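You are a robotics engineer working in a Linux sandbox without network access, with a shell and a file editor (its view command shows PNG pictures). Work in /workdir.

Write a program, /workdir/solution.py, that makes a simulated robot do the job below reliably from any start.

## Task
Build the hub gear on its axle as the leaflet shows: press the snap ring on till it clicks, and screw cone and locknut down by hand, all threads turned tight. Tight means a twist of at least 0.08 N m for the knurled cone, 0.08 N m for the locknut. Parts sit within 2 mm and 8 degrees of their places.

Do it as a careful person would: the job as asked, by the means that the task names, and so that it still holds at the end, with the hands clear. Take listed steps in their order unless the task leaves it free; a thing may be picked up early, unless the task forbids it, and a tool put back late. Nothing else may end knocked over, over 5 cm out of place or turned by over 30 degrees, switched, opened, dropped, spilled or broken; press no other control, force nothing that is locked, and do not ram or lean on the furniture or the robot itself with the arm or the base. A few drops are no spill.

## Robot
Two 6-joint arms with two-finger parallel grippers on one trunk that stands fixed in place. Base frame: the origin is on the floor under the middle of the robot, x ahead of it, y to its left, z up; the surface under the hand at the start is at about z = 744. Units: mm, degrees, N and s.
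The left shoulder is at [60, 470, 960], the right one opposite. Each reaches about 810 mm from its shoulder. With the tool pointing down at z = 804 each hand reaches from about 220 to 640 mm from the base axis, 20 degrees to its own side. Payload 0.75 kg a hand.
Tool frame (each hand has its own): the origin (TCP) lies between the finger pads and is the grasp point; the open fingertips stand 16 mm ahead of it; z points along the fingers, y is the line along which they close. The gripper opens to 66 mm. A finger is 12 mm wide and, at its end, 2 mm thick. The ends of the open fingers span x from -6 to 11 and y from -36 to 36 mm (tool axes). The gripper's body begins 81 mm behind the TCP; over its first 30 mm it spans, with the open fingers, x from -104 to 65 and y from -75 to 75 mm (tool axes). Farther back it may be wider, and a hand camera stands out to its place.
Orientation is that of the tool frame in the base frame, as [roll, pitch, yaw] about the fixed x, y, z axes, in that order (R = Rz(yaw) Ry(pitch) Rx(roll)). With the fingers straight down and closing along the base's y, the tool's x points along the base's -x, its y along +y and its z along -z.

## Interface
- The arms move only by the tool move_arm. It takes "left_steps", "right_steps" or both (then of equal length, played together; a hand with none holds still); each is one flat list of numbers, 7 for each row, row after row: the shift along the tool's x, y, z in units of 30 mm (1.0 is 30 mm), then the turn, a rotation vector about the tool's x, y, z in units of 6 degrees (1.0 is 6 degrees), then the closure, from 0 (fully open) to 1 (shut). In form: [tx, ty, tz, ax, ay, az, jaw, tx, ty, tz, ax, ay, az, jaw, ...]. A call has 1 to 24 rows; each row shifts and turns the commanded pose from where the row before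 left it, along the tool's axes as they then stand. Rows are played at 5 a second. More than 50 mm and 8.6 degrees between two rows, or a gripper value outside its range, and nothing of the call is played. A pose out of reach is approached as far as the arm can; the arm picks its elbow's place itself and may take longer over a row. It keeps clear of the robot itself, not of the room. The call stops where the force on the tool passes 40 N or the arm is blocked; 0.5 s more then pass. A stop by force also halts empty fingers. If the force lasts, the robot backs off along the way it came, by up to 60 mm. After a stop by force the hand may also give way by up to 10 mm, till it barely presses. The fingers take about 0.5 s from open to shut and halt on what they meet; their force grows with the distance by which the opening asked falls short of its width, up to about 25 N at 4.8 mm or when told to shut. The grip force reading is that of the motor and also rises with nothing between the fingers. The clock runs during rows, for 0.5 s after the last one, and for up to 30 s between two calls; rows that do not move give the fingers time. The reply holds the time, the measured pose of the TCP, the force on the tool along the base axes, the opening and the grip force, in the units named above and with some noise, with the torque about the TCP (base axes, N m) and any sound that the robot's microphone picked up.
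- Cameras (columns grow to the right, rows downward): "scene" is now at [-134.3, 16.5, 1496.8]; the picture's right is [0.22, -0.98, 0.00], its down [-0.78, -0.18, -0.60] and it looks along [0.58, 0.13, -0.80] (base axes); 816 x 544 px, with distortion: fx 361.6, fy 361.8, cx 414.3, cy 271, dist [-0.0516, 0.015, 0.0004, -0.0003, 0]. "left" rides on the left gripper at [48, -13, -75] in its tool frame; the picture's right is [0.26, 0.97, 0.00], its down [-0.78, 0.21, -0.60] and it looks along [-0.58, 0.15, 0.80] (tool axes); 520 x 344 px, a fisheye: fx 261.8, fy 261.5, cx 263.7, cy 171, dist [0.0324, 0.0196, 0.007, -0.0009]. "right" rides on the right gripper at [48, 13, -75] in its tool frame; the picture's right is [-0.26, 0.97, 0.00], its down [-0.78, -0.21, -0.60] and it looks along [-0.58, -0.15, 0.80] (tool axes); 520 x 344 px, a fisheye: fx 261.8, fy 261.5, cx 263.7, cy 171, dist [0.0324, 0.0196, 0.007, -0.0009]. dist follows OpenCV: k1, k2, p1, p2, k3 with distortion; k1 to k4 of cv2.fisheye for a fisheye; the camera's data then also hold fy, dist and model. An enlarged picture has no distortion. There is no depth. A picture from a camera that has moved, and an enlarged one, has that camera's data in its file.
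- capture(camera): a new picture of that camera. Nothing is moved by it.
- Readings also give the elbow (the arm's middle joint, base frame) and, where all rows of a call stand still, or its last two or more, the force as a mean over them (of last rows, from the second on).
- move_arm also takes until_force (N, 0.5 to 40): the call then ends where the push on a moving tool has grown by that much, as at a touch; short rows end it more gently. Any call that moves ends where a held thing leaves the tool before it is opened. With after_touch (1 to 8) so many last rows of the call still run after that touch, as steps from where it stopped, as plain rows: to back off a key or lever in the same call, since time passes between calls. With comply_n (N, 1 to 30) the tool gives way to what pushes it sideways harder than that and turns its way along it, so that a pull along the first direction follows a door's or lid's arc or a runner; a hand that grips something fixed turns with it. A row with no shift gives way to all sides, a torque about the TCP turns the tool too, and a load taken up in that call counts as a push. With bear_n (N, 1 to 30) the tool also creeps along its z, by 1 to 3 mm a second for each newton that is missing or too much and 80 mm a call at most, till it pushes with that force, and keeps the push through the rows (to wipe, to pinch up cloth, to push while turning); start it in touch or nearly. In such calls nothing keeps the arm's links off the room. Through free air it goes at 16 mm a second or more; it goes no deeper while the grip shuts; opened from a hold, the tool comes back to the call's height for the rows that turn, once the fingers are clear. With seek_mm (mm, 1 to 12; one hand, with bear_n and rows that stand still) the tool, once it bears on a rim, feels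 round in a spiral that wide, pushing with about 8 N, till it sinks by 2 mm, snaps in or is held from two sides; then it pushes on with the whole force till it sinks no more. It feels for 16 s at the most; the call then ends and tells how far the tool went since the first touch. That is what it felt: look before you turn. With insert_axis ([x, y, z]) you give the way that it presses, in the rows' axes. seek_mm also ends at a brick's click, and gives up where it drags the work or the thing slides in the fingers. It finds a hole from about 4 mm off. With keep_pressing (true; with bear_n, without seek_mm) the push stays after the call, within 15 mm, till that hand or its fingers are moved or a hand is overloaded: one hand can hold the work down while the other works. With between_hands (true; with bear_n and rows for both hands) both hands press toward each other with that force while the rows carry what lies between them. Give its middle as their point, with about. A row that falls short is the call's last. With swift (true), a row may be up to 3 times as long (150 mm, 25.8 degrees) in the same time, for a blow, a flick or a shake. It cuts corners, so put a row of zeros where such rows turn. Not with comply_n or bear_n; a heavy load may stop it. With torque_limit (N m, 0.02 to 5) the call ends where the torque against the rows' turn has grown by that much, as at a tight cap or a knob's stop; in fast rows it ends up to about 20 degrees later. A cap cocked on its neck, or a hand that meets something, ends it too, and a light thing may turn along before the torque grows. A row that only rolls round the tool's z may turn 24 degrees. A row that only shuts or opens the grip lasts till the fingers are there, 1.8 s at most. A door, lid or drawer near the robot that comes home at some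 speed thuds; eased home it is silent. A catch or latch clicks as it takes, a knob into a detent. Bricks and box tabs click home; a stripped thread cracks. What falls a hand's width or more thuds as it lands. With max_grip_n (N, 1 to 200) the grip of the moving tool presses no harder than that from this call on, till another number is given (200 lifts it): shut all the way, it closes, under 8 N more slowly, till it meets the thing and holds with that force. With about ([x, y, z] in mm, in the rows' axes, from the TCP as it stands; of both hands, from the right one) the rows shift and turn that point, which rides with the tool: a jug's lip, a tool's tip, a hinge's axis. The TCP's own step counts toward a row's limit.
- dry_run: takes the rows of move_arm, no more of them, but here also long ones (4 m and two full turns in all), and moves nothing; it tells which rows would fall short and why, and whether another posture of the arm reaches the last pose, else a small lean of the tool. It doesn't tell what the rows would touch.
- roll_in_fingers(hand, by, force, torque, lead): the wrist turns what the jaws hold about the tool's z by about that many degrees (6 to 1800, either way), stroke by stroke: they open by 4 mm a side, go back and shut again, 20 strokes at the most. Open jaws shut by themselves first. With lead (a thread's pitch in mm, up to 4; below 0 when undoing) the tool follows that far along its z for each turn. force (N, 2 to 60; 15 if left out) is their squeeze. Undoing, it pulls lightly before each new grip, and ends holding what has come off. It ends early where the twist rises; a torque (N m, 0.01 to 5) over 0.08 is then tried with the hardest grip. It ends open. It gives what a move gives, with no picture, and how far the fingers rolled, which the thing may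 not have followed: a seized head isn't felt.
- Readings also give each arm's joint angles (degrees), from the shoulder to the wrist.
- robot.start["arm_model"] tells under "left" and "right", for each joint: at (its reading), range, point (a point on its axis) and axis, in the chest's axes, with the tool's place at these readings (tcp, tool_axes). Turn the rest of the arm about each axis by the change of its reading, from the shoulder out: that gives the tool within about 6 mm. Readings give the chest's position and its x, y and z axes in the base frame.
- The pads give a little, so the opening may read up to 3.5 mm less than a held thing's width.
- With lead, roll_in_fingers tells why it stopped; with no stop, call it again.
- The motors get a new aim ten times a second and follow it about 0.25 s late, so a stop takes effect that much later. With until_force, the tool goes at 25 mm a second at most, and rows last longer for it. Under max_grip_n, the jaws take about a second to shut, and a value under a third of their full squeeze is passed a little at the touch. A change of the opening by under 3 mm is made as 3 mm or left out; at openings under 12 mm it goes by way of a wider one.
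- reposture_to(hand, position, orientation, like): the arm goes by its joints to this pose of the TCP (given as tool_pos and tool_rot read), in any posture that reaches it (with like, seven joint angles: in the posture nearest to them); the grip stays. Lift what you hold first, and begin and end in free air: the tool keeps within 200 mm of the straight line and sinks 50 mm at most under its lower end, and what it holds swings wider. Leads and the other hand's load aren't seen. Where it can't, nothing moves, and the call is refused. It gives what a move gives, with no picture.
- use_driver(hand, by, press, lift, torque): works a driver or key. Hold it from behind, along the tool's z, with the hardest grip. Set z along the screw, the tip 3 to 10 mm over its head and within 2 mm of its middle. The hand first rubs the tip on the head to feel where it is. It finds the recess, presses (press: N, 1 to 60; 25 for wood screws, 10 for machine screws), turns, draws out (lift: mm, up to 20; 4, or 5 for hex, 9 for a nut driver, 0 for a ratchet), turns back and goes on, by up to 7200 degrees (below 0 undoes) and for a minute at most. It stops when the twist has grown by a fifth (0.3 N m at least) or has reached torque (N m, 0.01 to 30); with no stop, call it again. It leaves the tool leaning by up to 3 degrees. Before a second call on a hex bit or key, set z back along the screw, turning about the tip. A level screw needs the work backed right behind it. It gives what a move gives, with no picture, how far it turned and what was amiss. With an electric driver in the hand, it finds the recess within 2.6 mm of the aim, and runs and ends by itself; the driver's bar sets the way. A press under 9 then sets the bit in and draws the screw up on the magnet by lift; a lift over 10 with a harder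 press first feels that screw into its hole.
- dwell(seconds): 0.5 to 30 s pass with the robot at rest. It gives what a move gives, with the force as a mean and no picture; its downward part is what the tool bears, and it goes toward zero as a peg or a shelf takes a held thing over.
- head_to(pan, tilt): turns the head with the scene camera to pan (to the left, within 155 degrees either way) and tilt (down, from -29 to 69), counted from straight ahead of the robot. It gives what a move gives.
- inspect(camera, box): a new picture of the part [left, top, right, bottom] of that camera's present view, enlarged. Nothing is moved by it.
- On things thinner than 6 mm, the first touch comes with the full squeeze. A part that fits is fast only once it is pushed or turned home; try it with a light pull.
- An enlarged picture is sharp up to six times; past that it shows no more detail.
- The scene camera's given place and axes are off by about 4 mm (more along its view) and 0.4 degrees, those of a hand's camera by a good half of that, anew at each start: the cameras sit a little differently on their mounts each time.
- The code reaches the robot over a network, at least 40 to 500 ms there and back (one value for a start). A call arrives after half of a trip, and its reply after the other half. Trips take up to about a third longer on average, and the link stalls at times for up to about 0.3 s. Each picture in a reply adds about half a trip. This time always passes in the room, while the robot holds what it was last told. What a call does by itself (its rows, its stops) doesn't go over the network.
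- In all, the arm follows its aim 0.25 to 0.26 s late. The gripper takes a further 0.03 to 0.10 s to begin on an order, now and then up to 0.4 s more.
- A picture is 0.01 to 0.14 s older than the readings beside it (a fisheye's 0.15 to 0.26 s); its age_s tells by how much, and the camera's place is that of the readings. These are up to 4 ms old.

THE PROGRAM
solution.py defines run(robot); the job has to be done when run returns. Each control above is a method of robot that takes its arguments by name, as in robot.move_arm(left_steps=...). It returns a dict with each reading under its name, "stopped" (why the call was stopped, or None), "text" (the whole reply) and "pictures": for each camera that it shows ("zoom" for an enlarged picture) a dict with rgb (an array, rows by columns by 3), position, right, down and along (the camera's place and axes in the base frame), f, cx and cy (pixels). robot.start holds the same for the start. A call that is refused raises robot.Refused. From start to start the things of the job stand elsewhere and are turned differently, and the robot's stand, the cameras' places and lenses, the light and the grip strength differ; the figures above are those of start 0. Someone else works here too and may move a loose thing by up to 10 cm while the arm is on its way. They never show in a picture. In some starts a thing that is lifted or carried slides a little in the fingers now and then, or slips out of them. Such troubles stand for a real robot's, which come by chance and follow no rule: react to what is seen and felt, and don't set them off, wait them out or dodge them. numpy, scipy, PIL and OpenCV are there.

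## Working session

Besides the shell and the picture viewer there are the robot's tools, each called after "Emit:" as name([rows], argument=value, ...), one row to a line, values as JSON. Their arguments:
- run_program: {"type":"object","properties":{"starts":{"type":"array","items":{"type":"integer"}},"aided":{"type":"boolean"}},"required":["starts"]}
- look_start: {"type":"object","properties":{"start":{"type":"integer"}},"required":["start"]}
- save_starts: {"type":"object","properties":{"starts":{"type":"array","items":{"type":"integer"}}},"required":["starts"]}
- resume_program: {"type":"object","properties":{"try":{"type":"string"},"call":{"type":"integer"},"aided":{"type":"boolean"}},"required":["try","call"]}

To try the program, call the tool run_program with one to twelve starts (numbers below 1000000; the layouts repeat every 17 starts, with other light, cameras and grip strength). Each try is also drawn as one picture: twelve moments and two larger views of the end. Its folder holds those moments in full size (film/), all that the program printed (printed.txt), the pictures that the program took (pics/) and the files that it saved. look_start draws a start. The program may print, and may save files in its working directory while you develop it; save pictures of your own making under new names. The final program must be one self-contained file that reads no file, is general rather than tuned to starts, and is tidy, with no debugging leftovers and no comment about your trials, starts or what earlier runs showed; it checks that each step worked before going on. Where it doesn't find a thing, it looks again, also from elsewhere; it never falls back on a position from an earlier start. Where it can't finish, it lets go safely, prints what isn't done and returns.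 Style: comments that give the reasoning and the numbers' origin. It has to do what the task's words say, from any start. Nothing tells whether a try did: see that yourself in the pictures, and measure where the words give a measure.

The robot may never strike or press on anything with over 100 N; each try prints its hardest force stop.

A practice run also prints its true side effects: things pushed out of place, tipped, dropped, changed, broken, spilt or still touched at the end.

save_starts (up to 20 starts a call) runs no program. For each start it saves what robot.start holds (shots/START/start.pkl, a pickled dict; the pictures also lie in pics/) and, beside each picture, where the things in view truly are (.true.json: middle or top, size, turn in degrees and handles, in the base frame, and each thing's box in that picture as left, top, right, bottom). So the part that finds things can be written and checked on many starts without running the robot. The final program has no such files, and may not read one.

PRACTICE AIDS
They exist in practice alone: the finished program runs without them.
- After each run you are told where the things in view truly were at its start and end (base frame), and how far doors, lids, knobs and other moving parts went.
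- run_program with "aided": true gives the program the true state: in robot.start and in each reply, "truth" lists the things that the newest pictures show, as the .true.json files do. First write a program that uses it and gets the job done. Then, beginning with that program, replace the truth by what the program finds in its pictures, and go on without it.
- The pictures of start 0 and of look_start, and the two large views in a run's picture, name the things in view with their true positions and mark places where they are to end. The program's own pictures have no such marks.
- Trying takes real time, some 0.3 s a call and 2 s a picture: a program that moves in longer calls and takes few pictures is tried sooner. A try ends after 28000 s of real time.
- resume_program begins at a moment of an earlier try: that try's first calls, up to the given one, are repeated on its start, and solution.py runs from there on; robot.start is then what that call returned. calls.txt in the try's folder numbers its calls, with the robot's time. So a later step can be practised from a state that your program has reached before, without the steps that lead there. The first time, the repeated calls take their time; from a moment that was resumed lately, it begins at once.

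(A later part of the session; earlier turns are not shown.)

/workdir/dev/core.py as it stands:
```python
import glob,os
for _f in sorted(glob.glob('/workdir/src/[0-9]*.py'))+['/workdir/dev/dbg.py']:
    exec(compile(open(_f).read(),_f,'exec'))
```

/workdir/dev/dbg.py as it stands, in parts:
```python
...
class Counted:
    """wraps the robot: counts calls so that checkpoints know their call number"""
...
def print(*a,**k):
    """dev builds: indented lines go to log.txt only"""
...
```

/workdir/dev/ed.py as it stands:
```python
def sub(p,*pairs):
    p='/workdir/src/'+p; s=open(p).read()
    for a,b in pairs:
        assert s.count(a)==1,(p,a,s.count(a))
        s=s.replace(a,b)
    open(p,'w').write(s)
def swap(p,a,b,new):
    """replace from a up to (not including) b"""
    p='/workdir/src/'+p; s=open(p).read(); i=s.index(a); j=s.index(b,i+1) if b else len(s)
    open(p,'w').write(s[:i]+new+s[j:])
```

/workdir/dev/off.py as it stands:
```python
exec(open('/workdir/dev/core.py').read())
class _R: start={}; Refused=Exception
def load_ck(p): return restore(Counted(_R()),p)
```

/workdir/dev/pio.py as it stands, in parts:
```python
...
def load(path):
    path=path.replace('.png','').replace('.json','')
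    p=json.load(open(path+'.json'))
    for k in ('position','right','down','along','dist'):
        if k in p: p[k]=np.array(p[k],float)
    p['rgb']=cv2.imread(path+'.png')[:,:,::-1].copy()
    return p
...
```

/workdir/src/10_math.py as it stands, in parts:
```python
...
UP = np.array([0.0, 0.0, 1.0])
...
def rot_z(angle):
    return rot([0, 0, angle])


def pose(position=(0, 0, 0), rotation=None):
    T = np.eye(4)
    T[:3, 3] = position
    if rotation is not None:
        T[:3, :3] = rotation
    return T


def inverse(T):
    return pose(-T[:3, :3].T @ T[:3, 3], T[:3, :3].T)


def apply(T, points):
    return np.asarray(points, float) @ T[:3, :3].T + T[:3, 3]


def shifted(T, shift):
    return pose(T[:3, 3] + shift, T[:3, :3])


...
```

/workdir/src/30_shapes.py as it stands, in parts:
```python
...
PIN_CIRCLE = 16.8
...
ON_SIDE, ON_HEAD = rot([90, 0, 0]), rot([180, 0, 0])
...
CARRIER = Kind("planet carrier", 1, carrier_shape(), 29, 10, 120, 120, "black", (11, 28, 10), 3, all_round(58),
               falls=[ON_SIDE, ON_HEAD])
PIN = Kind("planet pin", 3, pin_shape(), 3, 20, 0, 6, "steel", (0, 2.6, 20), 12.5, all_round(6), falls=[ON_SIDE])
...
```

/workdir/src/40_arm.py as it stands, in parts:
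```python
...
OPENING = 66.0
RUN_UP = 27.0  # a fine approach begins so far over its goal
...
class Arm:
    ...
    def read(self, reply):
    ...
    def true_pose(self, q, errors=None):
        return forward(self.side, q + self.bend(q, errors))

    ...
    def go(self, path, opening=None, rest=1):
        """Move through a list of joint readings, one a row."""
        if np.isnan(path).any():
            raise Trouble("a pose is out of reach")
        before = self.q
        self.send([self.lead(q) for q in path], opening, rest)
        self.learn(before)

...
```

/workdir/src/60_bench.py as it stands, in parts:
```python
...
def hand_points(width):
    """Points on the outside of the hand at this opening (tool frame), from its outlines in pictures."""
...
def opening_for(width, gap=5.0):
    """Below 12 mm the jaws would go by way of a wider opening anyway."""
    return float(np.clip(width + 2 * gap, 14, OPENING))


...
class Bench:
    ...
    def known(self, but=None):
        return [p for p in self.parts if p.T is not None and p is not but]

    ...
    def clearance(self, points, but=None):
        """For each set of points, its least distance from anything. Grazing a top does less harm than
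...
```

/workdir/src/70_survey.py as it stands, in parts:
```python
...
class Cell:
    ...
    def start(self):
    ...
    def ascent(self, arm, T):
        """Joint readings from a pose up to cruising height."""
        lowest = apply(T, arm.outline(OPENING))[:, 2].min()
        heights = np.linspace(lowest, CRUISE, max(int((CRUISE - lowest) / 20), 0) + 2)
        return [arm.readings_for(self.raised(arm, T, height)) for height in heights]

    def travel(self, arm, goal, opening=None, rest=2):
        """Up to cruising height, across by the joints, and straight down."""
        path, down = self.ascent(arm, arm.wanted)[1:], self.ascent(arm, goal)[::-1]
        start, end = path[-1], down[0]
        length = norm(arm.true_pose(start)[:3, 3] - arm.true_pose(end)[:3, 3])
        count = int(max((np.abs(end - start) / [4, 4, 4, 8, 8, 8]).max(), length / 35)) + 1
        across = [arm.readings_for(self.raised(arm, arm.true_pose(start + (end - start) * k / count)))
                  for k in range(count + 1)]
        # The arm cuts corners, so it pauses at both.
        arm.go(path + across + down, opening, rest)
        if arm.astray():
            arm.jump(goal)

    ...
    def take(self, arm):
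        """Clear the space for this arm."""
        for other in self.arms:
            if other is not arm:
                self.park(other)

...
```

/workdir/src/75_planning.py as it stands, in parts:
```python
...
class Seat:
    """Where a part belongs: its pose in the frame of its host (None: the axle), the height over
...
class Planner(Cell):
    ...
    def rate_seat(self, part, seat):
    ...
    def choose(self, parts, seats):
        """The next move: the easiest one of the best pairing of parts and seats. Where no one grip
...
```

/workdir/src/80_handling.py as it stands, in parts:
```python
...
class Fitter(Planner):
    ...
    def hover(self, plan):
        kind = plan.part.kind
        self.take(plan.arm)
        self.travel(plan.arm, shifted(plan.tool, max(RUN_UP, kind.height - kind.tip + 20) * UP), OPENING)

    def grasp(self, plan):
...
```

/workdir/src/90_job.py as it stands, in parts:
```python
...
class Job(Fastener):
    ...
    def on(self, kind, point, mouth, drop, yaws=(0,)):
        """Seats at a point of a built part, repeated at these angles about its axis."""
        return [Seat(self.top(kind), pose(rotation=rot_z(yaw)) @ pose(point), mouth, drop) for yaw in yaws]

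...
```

View /workdir/runs/051_start7/film.png

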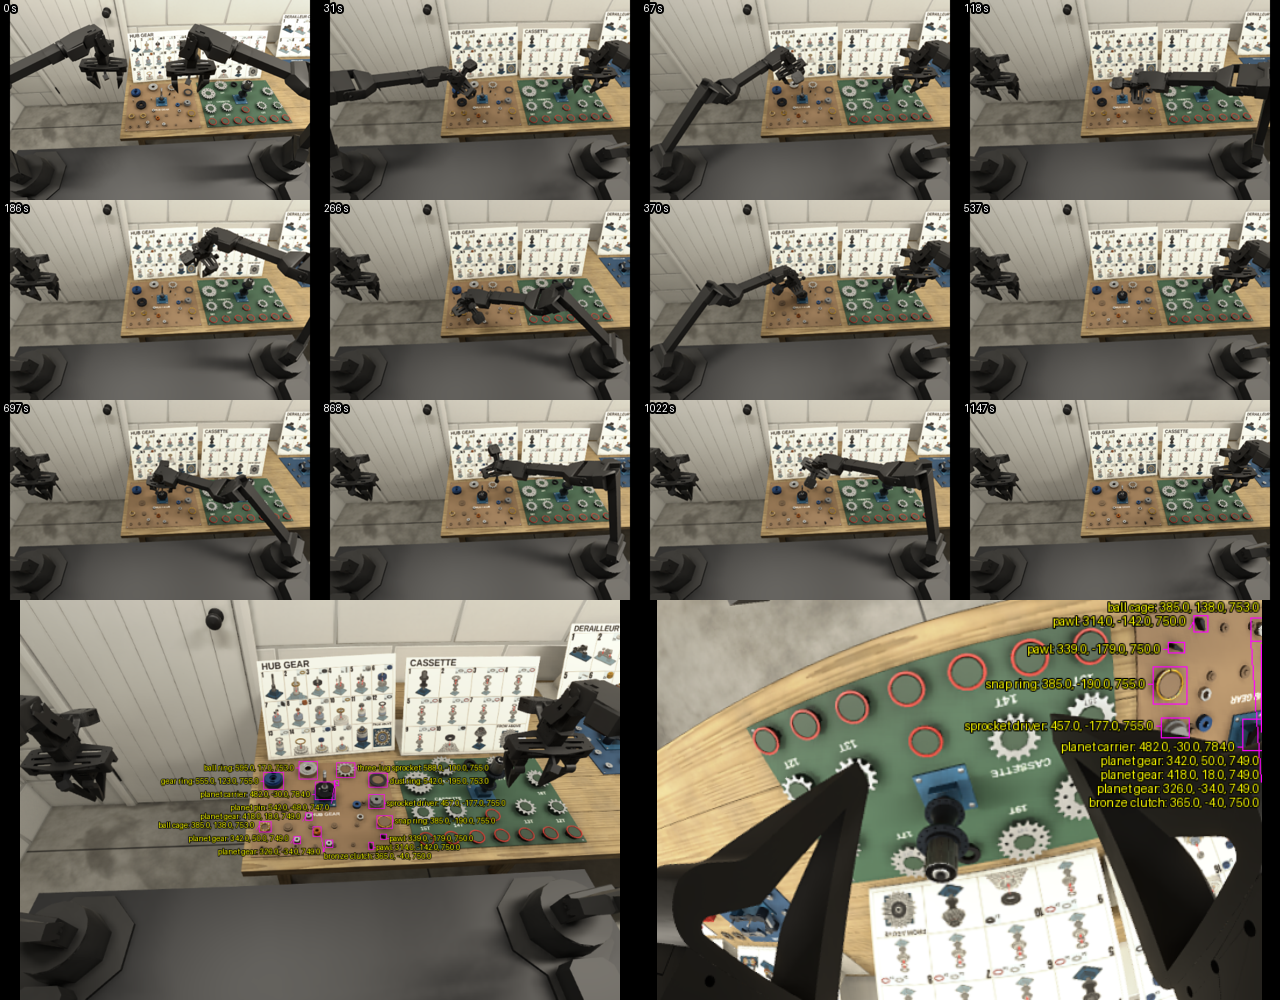

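```bash
cd /workdir; ls -d runs/*/ck 2>/dev/null | wc -l; ls shots | tr '\n' ' '; cat >> dev/off.py <<'E'
def mkjob(axle,things,start=7):
    """things: (kind name, middle, R or yaw, built)"""
    r=_R(); r.start=pickle.load(open(f'/workdir/shots/{start}/start.pkl','rb')); job=Job(Counted(r)); job.bench=Bench(pose(axle))
    for name,m,R,built in things:
        p=next(p for p in job.bench.parts if p.kind.name==name and p.T is None)
        R=rot_z(R) if np.isscalar(R) else R
        p.T=pose(np.array(m,float)-R@[0,0,p.kind.height/2],R)
        if built: p.seat=Seat(None,inverse(job.bench.axle)@p.T)
    return job
E
cat > dev/p12.py <<'E'
exec(open('/workdir/dev/off.py').read())
for yaw in (113,113-90,113+180,113+90):
  job=mkjob([482,-30,744],[('ball cage',[482,-30,776],0,1),('planet carrier',[482,-30,784],150,1),('planet pin',[542,-68,747],rot_z(yaw)@ON_SIDE,0),('gear ring',[555,123,755],0,0),('ball ring',[595,17,753],0,0),('three-lug sprocket',[588,-100,755],0,0),('dust ring',[542,-195,753],0,0),('sprocket driver',[457,-177,755],0,0),('knurled cone',[452,-121,748],0,0)])
  pin=[p for p in job.bench.known() if p.kind is PIN][0]
  seats=job.on(CARRIER,[0,PIN_CIRCLE,3],7,3,(0,120,240))
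  for s in seats: job.rate_seat(pin,s)
  try: plan=job.choose([pin],seats[:1])
  except Trouble as t: print(t); continue
  T=plan.tool; print(yaw,pin.T[:3,2],plan.arm.side,plan.tilt,plan.grip.bearing,'z',T[:3,2],'x',T[:3,0])
  for h in (0,27,45): print('  ',h,apply(inverse(shifted(T,h*UP)),apply(job.bench.axle,[0,0,116])))
E
python3 dev/p12.py
```

```text
33
0 1 10 11 12 13 14 15 16 2 3 4 5 6 7 8 9   choose planet pin direct inf pick 6.2 seat 2.7 lean 90
113 [0.92 0.39 0.  ] right 104 288.0 z [ 0.11  0.37 -0.92] x [-0.92 -0.31 -0.23]
   0 [ 23.63  90.48 -81.13]
   27 [ 29.84  82.14 -56.22]
   45 [ 33.98  76.58 -39.61]
  choose planet pin direct 14.0 pick 4.8 seat 2.7 lean 90
23 [ 0.39 -0.92  0.  ] right 50 282.0 z [-0.1   0.65 -0.75] x [-0.42  0.65  0.63]
   0 [126.76 -16.01 -35.94]
   27 [109.79 -21.62 -15.71]
   45 [ 98.47 -25.36  -2.22]
  choose planet pin direct inf pick 6.0 seat 2.7 lean 90
293 [-0.92 -0.39  0.  ] right -76 72.0 z [ 0.11  0.37 -0.92] x [-0.92 -0.31 -0.23]
   0 [ 18.78  90.48 -79.92]
   27 [ 24.99  82.14 -55.01]
   45 [ 29.13  76.58 -38.4 ]
  choose planet pin direct inf pick 4.9 seat 2.7 lean 90
203 [-0.39  0.92  0.  ] right -106 78.0 z [ 0.08  0.33 -0.94] x [-0.43  0.86  0.27]
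   0 [ 90.19 -16.01 -82.91]
   27 [ 82.91 -21.62 -57.52]
   45 [ 78.05 -25.36 -40.59]
```

```bash
cd /workdir; cat > dev/p12.py <<'E'
exec(open('/workdir/dev/off.py').read())
for yaw in (293,288,298,23,203):
  job=mkjob([480,-26.3,745],[('ball cage',[480,-26,776],0,1),('planet carrier',[480,-26,784],150,1),('planet pin',[540,-64,748],rot_z(yaw)@ON_SIDE,0),('gear ring',[553,126,755],0,0),('ball ring',[593,20,753],0,0),('three-lug sprocket',[586,-97,755],0,0),('dust ring',[540,-192,753],0,0),('sprocket driver',[455,-174,755],0,0),('knurled cone',[450,-118,748],0,0)])
  pin=[p for p in job.bench.known() if p.kind is PIN][0]
  seats=job.on(CARRIER,[0,PIN_CIRCLE,3],7,3,(0,120,240))
  for s in seats: job.rate_seat(pin,s)
  try: plan=job.choose([pin],seats[:1])
  except Trouble as t: print(t); continue
  T=plan.tool; print(yaw,pin.T[:3,2],plan.arm.side,plan.tilt,plan.grip.bearing,'z',T[:3,2],'x',T[:3,0])
  for q in job.ascent(plan.arm,shifted(T,27.5*UP)):
      P=plan.arm.true_pose(q); print('  ',P[:3,3],apply(inverse(P),apply(job.bench.axle,[0,0,116])),job.bench.clearance(apply(P,hand_points(66.))),q)
E
python3 dev/p12.py; ls runs/051_start7/dbg | tail -32 | tr '\n' ' '
```

```text
  choose planet pin direct inf pick 6.0 seat 3.2 lean 90
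293 [-0.92 -0.39  0.  ] right -76 72.0 z [ 0.11  0.37 -0.92] x [-0.92 -0.31 -0.23]
   [539.38 -69.77 791.1 ] [ 25.2   81.72 -54.66] 9.358154296875 [35.44 55.67 54.72 17.57 52.88  6.08]
   [539.38 -69.77 810.86] [ 29.74  75.62 -36.43] 11.880813275863861 [35.44 53.89 54.26 17.08 55.02  6.9 ]
   [539.38 -69.77 830.62] [ 34.29  69.51 -18.2 ] 15.953947022606123 [35.44 52.29 53.44 16.61 57.33  7.74]
   [539.38 -69.77 850.37] [38.83 63.41  0.04] 25.112592459479803 [35.44 50.91 52.24 16.17 59.82  8.6 ]
   [539.38 -69.77 870.13] [43.38 57.3  18.27] 36.65020585141572 [35.44 49.74 50.62 15.74 62.49  9.48]
   [539.38 -69.77 889.89] [47.92 51.2  36.5 ] 90.31094812622779 [35.44 48.82 48.54 15.35 65.38 10.37]
   [539.38 -69.77 909.64] [52.47 45.09 54.73] 130.67277991253397 [35.44 48.19 45.94 14.99 68.5  11.29]
  choose planet pin direct inf pick 5.4 seat 3.2 lean 90
288 [-0.95 -0.31  0.  ] right -82 78.0 z [ 0.07  0.24 -0.97] x [-0.95 -0.28 -0.14]
   [539.99 -67.58 791.49] [ 36.08  70.98 -61.59] 3.312372962120685 [37.26 61.9  40.36  9.32 66.39 17.21]
   [539.99 -67.58 810.59] [ 38.68  67.01 -43.09] 7.742778687969322 [37.26 60.47 39.5   9.17 68.66 17.61]
   [539.99 -67.58 829.69] [ 41.28  63.04 -24.6 ] 17.130889328370532 [37.26 59.3  38.12  9.02 71.17 18.04]
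   [539.99 -67.58 848.78] [43.88 59.07 -6.1 ] 27.099561958279867 [37.26 58.44 36.13  8.88 73.98 18.51]
   [539.99 -67.58 867.88] [46.48 55.1  12.4 ] 35.596493464056216 [37.26 57.98 33.39  8.76 77.15 19.01]
   [539.99 -67.58 886.97] [49.08 51.13 30.89] 89.69336456321894 [37.26 58.07 29.57  8.65 80.84 19.59]
   [539.56 -67.94 906.66] [52.59 46.81 49.08] 126.69295335852584 [37.23 54.51 33.01  8.8  78.99 19.27]
  choose planet pin direct inf pick 4.1 seat 3.2 lean 90
298 [-0.88 -0.47  0.  ] right -70 90.0 z [ 0.3   0.16 -0.94] x [-0.83 -0.44 -0.34]
   [535.99 -66.13 791.78] [  5.21  61.46 -75.55] -3.501313331157289 [41.81 54.08 57.07 -6.16 49.55 17.01]
   [535.99 -66.13 809.85] [ 11.39  61.46 -58.57] -3.501313331157289 [41.81 52.45 56.62 -5.98 51.61 16.73]
   [535.99 -66.13 827.92] [ 17.57  61.46 -41.6 ] -2.279816477591063 [41.81 50.97 55.88 -5.81 53.82 16.44]
   [535.99 -66.13 845.99] [ 23.75  61.46 -24.62] 3.4110393462000417 [41.81 49.66 54.83 -5.64 56.17 16.15]
   [535.99 -66.13 864.06] [29.93 61.46 -7.64] 17.11710325038125 [41.81 48.52 53.46 -5.49 58.67 15.87]
   [535.99 -66.13 882.13] [36.11 61.46  9.34] 32.35425570128514 [41.81 47.57 51.74 -5.34 61.33 15.58]
   [535.99 -66.13 900.2 ] [42.29 61.46 26.32] 136.00430755615236 [41.81 46.84 49.63 -5.21 64.16 15.28]
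  choose planet pin direct 14.2 pick 4.9 seat 3.2 lean 90
23 [ 0.39 -0.92  0.  ] right 50 282.0 z [-0.1   0.65 -0.75] x [-0.42  0.65  0.63]
   [544.19 -79.15 785.19] [109.28 -21.84 -15.53] 28.230447746566362 [27.26 61.34 51.56 45.89 61.2  68.93]
   [544.19 -79.15 804.7 ] [ 97.02 -25.89  -0.92] 28.230447746566362 [27.26 59.23 51.85 45.2  62.47 70.4 ]
   [544.19 -79.15 824.2 ] [ 84.75 -29.95  13.69] 47.2783203125 [27.26 57.3  51.77 44.48 63.89 71.99]
   [544.19 -79.15 843.7 ] [ 72.49 -34.    28.31] 66.78143310546875 [27.26 55.56 51.32 43.76 65.47 73.67]
   [544.19 -79.15 863.21] [ 60.23 -38.06  42.92] 79.06861678413723 [27.26 54.01 50.5  43.05 67.19 75.45]
   [544.19 -79.15 882.71] [ 47.97 -42.11  57.54] 88.396192467731 [27.26 52.67 49.28 42.35 69.07 77.32]
   [544.19 -79.15 902.21] [ 35.7  -46.17  72.15] 97.72376815132476 [27.26 51.57 47.62 41.68 71.12 79.29]
  choose planet pin direct inf pick 4.9 seat 3.2 lean 90
203 [-0.39  0.92  0.  ] right -106 78.0 z [ 0.08  0.33 -0.94] x [-0.43  0.86  0.27]
   [539.37 -70.16 789.56] [ 82.51 -21.84 -57.15] 9.75053452241515 [35.7  57.92 49.82 15.38 58.   94.46]
   [539.37 -70.16 808.77] [ 77.34 -25.83 -39.09] 22.05919486789579 [35.7  56.26 49.3  15.04 60.1  95.13]
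   [539.37 -70.16 827.97] [ 72.16 -29.83 -21.03] 42.67164538990677 [35.7  54.8  48.39 14.7  62.4  95.82]
   [539.37 -70.16 847.18] [ 66.98 -33.82  -2.97] 44.95244318519671 [35.7  53.55 47.07 14.39 64.88 96.54]
   [539.37 -70.16 866.39] [ 61.8  -37.81  15.09] 45.962980448679474 [35.7  52.54 45.3  14.08 67.58 97.29]
   [539.37 -70.16 885.6 ] [ 56.62 -41.81  33.15] 46.39025761624868 [35.7  51.81 43.01 13.8  70.51 98.07]
   [539.37 -70.16 904.8 ] [ 51.44 -45.8   51.21] 134.88070280655572 [35.7  51.42 40.08 13.55 73.73 98.89]
086_change.jpg 087_examine.jpg 088_examine.jpg 089_examine.jpg 090_examine.jpg 091_change.jpg 092_change.jpg 093_change.jpg 094_change.jpg 095_change.jpg 096_examine.jpg 097_examine.jpg 098_examine.jpg 099_examine.jpg 100_change.jpg 101_change.jpg 102_change.jpg 103_change.jpg 104_change.jpg 105_examine.jpg 106_examine.jpg 107_examine.jpg 108_examine.jpg 109_change.jpg 110_change.jpg 111_change.jpg 112_change.jpg 113_change.jpg 114_examine.jpg 115_examine.jpg 116_examine.jpg 117_examine.jpg 
```

```bash
cd /workdir; cat > /tmp/e5.py <<'E'
exec(open('/workdir/dev/ed.py').read())
sub('80_handling.py',('''        kind = plan.part.kind
        self.take(plan.arm)
        self.travel(plan.arm, shifted(plan.tool, max(RUN_UP, kind.height - kind.tip + 20) * UP), OPENING)
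''','''        """Go over a part with the fingers as far out of the camera's way as there is room for."""
        kind = plan.part.kind
        T = shifted(plan.tool, max(RUN_UP, kind.height - kind.tip + 20) * UP)
        widths = np.linspace(OPENING, opening_for(plan.grip.width), 8)
        self.take(plan.arm)
        self.travel(plan.arm, T, max(widths, key=lambda w: min(self.bench.clearance(apply(T, hand_points(w))), 7)))
'''))
sub('70_survey.py',('''        # The arm cuts corners, so it pauses at both.
''','''        if opening and self.bench.clearance(apply(arm.wanted, hand_points(opening))) < 7:
            arm.go(path, rest=0)  # there is no room to open the fingers down here
            path = []
        # The arm cuts corners, so it pauses at both.
'''))
E
python3 /tmp/e5.py; for s in 3 5 6 9 11; do echo "== $s"; awk '/RESULT dropped pawl/{f=1} f' runs/051_start$s/log.txt | grep -E "RESULT|Trouble|pick |choose|loose|held|shut: w|NOT SEATED|examine.*\(" | cut -c1-150 | grep -B5 -A3 "did not get hold" | head -10; done; sed -n '/^def hand_rotation/,/^$/p' src/50_calibration.py
```

```text
== 3
   examine [ 385.13 -193.1   748.82] [('pawl', 151, np.float64(0.67), 90, array([ 386., -194.,  745.]))]
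  choose pawl direct inf pick 5.8 seat 2.2 lean 90
    loose pawl score 0.68 lean 92 [-0.18 -0.18  0.45] [ 387.36 -200.72  745.7 ]
  pick pawl right cost 11.2 b 90 tilt 92 turn 0 lift 2.0 slope 22
    shut: width 0.0 of 16
Trouble: the fingers did not get hold of the pawl.
   examine [ 386.16 -194.34  745.52] [('pawl', 161, np.float64(0.71), 91, array([ 382., -187.,  745.]))]
  choose pawl direct inf pick 4.6 seat 2.2 lean 91
    loose pawl score 0.68 lean 99 [ 0.86 -1.78  6.37] [ 386.38 -193.95  751.84]
== 5
    held pawl score 0.75 w 14.1 [ 0.19 -0.04  0.07  0.13 -0.03 -0.13]
  choose pawl direct inf pick 1.4 seat 2.4 lean 90
    loose pawl score 0.80 lean 92 [-0.19  0.07 -0.83] [ 313.83 -198.27  748.46]
  pick pawl right cost 6.6 b 270 tilt 56 turn 0 lift 0.0 slope -22
    shut: width 0.0 of 16
Trouble: the fingers did not get hold of the pawl.
  choose pawl direct inf pick 1.3 seat 2.4 lean 92
    loose pawl score 0.01 lean 92 [ 0.85  1.37 -0.18] [ 314.68 -196.9   748.28]
Trouble: the pawl is not where it was.
== 6
   examine [362.02 206.65 750.59] [('pawl', 159, np.float64(0.71), 94, array([365., 208., 749.]))]
  choose pawl direct inf pick 1.2 seat 1.4 lean 94
    loose pawl score 0.66 lean 98 [-0.43 -0.26 -0.47] [358.06 207.   749.19]
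  pick pawl left cost 7.2 b 270 tilt 56 turn 0 lift 0.0 slope 0
    shut: width 24.7 of 14.95
Trouble: the fingers did not get hold of the pawl.
   examine [364.5  207.14 748.34] [('pawl', 159, np.float64(0.72), 94, array([365., 208., 749.]))]
  choose pawl direct inf pick 1.3 seat 1.4 lean 94
    loose pawl score 0.83 lean 90 [ 0.16 -0.59 -0.13] [358.63 206.69 749.43]
== 9
    held pawl score 0.74 w 13.8 [-0.04 -0.05  0.21 -0.05 -0.09 -0.16]
  choose pawl direct inf pick 1.4 seat 1.6 lean 90
    loose pawl score 0.78 lean 90 [ 0.52  0.05 -0.34] [ 350.9  -174.68  748.79]
  pick pawl right cost 6.3 b 270 tilt 56 turn 0 lift 0.0 slope 22
    shut: width 0.0 of 16
Trouble: the fingers did not get hold of the pawl.
  choose pawl direct inf pick 1.4 seat 1.6 lean 90
    loose pawl score 0.00 lean 90 [-0.26  1.22 -0.14] [ 350.63 -173.46  748.65]
Trouble: the pawl is not where it was.
== 11
   examine [ 443.68 -172.    749.82] [('pawl', 140, np.float64(0.68), 90, array([ 446., -173.,  748.]))]
  choose pawl direct inf pick 3.6 seat 1.7 lean 90
    loose pawl score 0.69 lean 91 [-0.33  0.26  0.65] [ 440.34 -176.57  748.83]
  pick pawl right cost 5.4 b 270 tilt 92 turn 0 lift 1.0 slope 22
    shut: width 0.0 of 16
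Trouble: the fingers did not get hold of the pawl.
   examine [ 445.3  -172.37  748.7 ] [('pawl', 170, np.float64(0.74), 90, array([ 437., -164.,  748.]))]
  choose pawl direct inf pick inf seat 1.7 lean 90
    loose knurled cone score 0.87 lean 1 [ 0.41 -0.29 -0.57] [ 435.98 -142.79  745.25]
def hand_rotation(bearing, tilt, roll=0.0, sideways=0.0):
    """Fingers down, then swung by tilt toward the bearing. With no roll the camera trails."""
    return rot_z(bearing) @ rot([sideways, 0, 0]) @ rot_y(180 - tilt) @ rot_z(roll)
```

```bash
cd /workdir; ls; wc -l src/*; grep -n "slope" src/* | head -40
```

```text
dev
m0.jpg
m0.png
m1.png
pics
runs
shots
solution.py
src
src_bak_044
src_bak_049
src_bak_050
start0
    94 src/10_math.py
   318 src/20_vision.py
   247 src/30_shapes.py
   294 src/40_arm.py
   101 src/50_calibration.py
   285 src/55_finding.py
   165 src/60_bench.py
   246 src/70_survey.py
   124 src/75_planning.py
   268 src/80_handling.py
   115 src/85_fastening.py
   132 src/90_job.py
  2389 total
src/20_vision.py:251:    slope = np.sqrt(((profile[:, 2:] - profile[:, :-2]) ** 2).mean(2))
src/20_vision.py:252:    steps, mid = steps[2:-2], slope[:, 1:-1]
src/20_vision.py:253:    peak = (mid >= slope[:, :-2]) & (mid > slope[:, 2:])
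src/20_vision.py:256:    a, b, c = slope[rows, k], slope[rows, k + 1], slope[rows, k + 2]
src/30_shapes.py:147:    them, and by how much the line along which they close slopes."""
src/30_shapes.py:149:    def __init__(self, bearing, width, point=(0, 0), slope=0):
src/30_shapes.py:150:        self.bearing, self.width, self.point, self.slope = bearing, width, point, slope
src/30_shapes.py:199:              + [Grip(bearing, 16, (0, -1.3), slope) for slope in (-22, 22) for bearing in (90, 270)])
src/60_bench.py:35:    R = hand_rotation(grip.bearing, tilt, 0, grip.slope)
src/60_bench.py:89:            slope, rise = math.sin(lean_of(p.T) * DEG), abs(p.T[2, 2])
src/60_bench.py:92:                rows.append((*at[:2], r + top / 2 * slope + 1.5 * (not p.built), at[2] + top / 2 * rise + r * slope))
src/60_bench.py:137:        slopes = np.abs(np.arcsin(tools[..., 2, 1]) / DEG) - np.array([abs(grip.slope) for grip in kind.grips])[:, None]
src/60_bench.py:139:            use = (rooms.max(0) > 0) & (widths == width) & (lean < MOST_LEAN) & (slopes < 25) & ~self.over_axle(tools)
src/80_handling.py:169:        print(f'  pick {kind.name} {plan.arm.side} cost {plan.cost:.1f} b {plan.grip.bearing:.0f} tilt {plan.tilt} turn {plan.turn} lift {plan.lift:.1f} slope {plan.grip.slope}')  #dbg
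src/80_handling.py:174:        plan.grip = kind.grips[kind.grips.index(plan.grip) % 2] if plan.grip.slope else plan.grip
```

```bash
cd /workdir; cat src/75_planning* 
```

```text
# ---------------------------------------------------------------------------------------------
# Choosing which hand takes which part, and how.
# ---------------------------------------------------------------------------------------------

RELAY = 3.0  # the cost of laying a part down on its way, to take it anew


class Seat:
    """Where a part belongs: its pose in the frame of its host (None: the axle), the height over
    that at which it meets something to slide onto, and from how high it may be let go."""

    def __init__(self, host, local, mouth=0.0, drop=0.0):
        self.host, self.local, self.mouth, self.drop = host, local, mouth, drop
        self.costs = self.lifts = None


class Plan:
    def __init__(self, cost, arm, part, grip, tilt, seat=None, turn=0.0, lift=0.0):
        self.cost, self.arm, self.part, self.grip, self.tilt = cost, arm, part, grip, tilt
        self.seat, self.turn, self.lift = seat, turn, lift

    @property
    def hold(self):
        return grip_pose(self.part.kind, self.grip, self.tilt)

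    @property
    def tool(self):
        return self.part.T @ self.hold


class Planner(Cell):
    def seat_pose(self, seat):
        return (self.bench.axle if seat.host is None else seat.host.T) @ seat.local

    def rate_seat(self, part, seat):
        lifts = np.linspace(0, seat.drop, math.ceil(seat.drop / 1.5) + 1)
        seat.costs, seat.lifts = self.bench.grip_costs(self.arms, part, self.seat_pose(seat), seat.mouth + RUN_UP,
                                                       lifts, 3, 2.5 if seat.mouth else 1)
        if part.kind is PAWL_KIND:
            seat.costs[:, 6:] = seat.costs[:, [0, 1, 0, 1]]
            seat.costs[:, 2 if seat.mouth else 10:] = np.inf
        return seat.costs.min()

    def match(self, part, costs, seat):
        """The best way to take a part, whose grips have these costs, straight to a seat."""
        kind, best = part.kind, Plan(np.inf, None, part, None, None)
        for turn in range(0, 360, kind.turn):
            shift = round(turn / 360 * len(kind.grips))
            total = costs + np.roll(seat.costs, -shift, 1)
            a, g, t = np.unravel_index(total.argmin(), total.shape)
            if total[a, g, t] < best.cost:
                best = Plan(total[a, g, t], self.arms[a], part, kind.grips[g], TILTS[t], seat, turn,
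                            seat.lifts[(g + shift) % len(kind.grips), t])
        return best

    def stopovers(self, part, arms, toppled=False):
        """A few roomy places on the mat that these arms reach well, as seats. A toppled part may
        also be laid on its side there, to face a way from which it can be stood up, or be stood
        up not quite: it rights itself from half of the lean at which it would fall."""
        def badness(spot):
            return 40 / min(spot[1], 30) + sum(max(norm((spot[0] - SHOULDERS[a.side])[:2]) - 470, 0) / 40 for a in arms)

        kind, chosen = part.kind, []
        for point, _ in sorted(self.bench.free_spots(part), key=badness):
            if len(chosen) < 3 + 2 * toppled and all(norm(point - other) > 30 + 20 * toppled for other in chosen):
                chosen.append(point)
        attitudes = [rot_z(yaw) for yaw in range(0, kind.turn, 30 if kind is PAWL_KIND else 360 if kind is SNAP_RING else 60)]
        if toppled and kind is PAWL_KIND:
            attitudes += [R @ rot([lean, 0, 0]) for R in attitudes for lean in (-10, 10)]
        attitudes += [rot_z(yaw) @ R for R in kind.falls if toppled and R is not ON_HEAD for yaw in range(0, 360, 45)]
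        seats = [Seat(None, inverse(self.bench.axle) @ settled(kind, R, point, point[2]), drop=2.0)
                 for point in chosen for R in attitudes]
        return [seat for seat in seats if self.rate_seat(part, seat) < np.inf]

    def relay(self, part, costs, seat):
        """The first move of the easiest way to a seat over up to three stopovers, with the cost of all of it."""
        ends = [self.arms[c.min((1, 2)).argmin()] for c in (costs, seat.costs)]
        stops, onward = self.stopovers(part, ends, lean_of(part.T) > 45), copy(seat)
        for _ in range(3):
            rests = [self.match(part, stop.costs, onward).cost for stop in stops]
            onward.costs = np.min([seat.costs] + [stop.costs + rest for stop, rest in zip(stops, rests)], 0)
        firsts = [self.match(part, costs, stop) for stop in stops]
        return min([(np.inf, None)] + [(first.cost + rest, first) for first, rest in zip(firsts, rests)], key=lambda f: f[0])

    def make_room(self, part):
        """The move that takes away a neighbour which keeps the hands from a part, or None."""
        others = [p for p in self.bench.known(part) if not p.built]
        for other in sorted(others, key=lambda p: norm((p.T - part.T)[:3, 3]) - p.kind.radius)[:4]:
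            place, other.T = other.T, None
            helps = self.bench.grip_costs(self.arms, part, part.T)[0].min() < np.inf
            other.T = place
            costs = self.bench.grip_costs(self.arms, other, place)[0]
            if helps and costs.min() < np.inf:
                stops = self.stopovers(other, [self.arms[costs.min((1, 2)).argmin()]])
                plans = [self.match(other, costs, stop) for stop in stops]
                if plans:
                    return min(plans, key=lambda plan: plan.cost)
        return None

    def choose(self, parts, seats):
        """The next move: the easiest one of the best pairing of parts and seats. Where no one grip
        suits both ends, the move goes to a stopover on the mat."""
        picks = {part: self.bench.grip_costs(self.arms, part, part.T)[0] for part in parts}
        plans = {(part, seat): self.match(part, picks[part], seat) for part in parts for seat in seats}

        def cost(pair):
            # A part that lies on the hub is in the way of the others, so it goes first.
            urgent = pair[0].T[2, 3] > TABLE + 25
            return min(plans[pair].cost, picks[pair[0]].min() + pair[1].costs.min() + RELAY, 100) - 50 * urgent

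        pairings = [list(zip(order, others)) for order in permutations(parts) for others in permutations(seats)]
        part, seat = min(min(pairings, key=lambda pairs: sum(map(cost, pairs))), key=cost)
        best = plans[part, seat]
        print('  choose', part.kind.name, f'direct {best.cost:.1f} pick {picks[part].min():.1f} seat {seat.costs.min():.1f} lean {lean_of(part.T):.0f}')  #dbg
        if picks[part].min() == np.inf:
            best = self.make_room(part) or best
        elif picks[part].min() + seat.costs.min() + RELAY < best.cost:
            total, first = self.relay(part, picks[part], seat)
            best = first if total < best.cost else best
        if best.cost == np.inf:
            self.forget(part, f"no hand can take the {part.kind.name} to its place")
        return best
```

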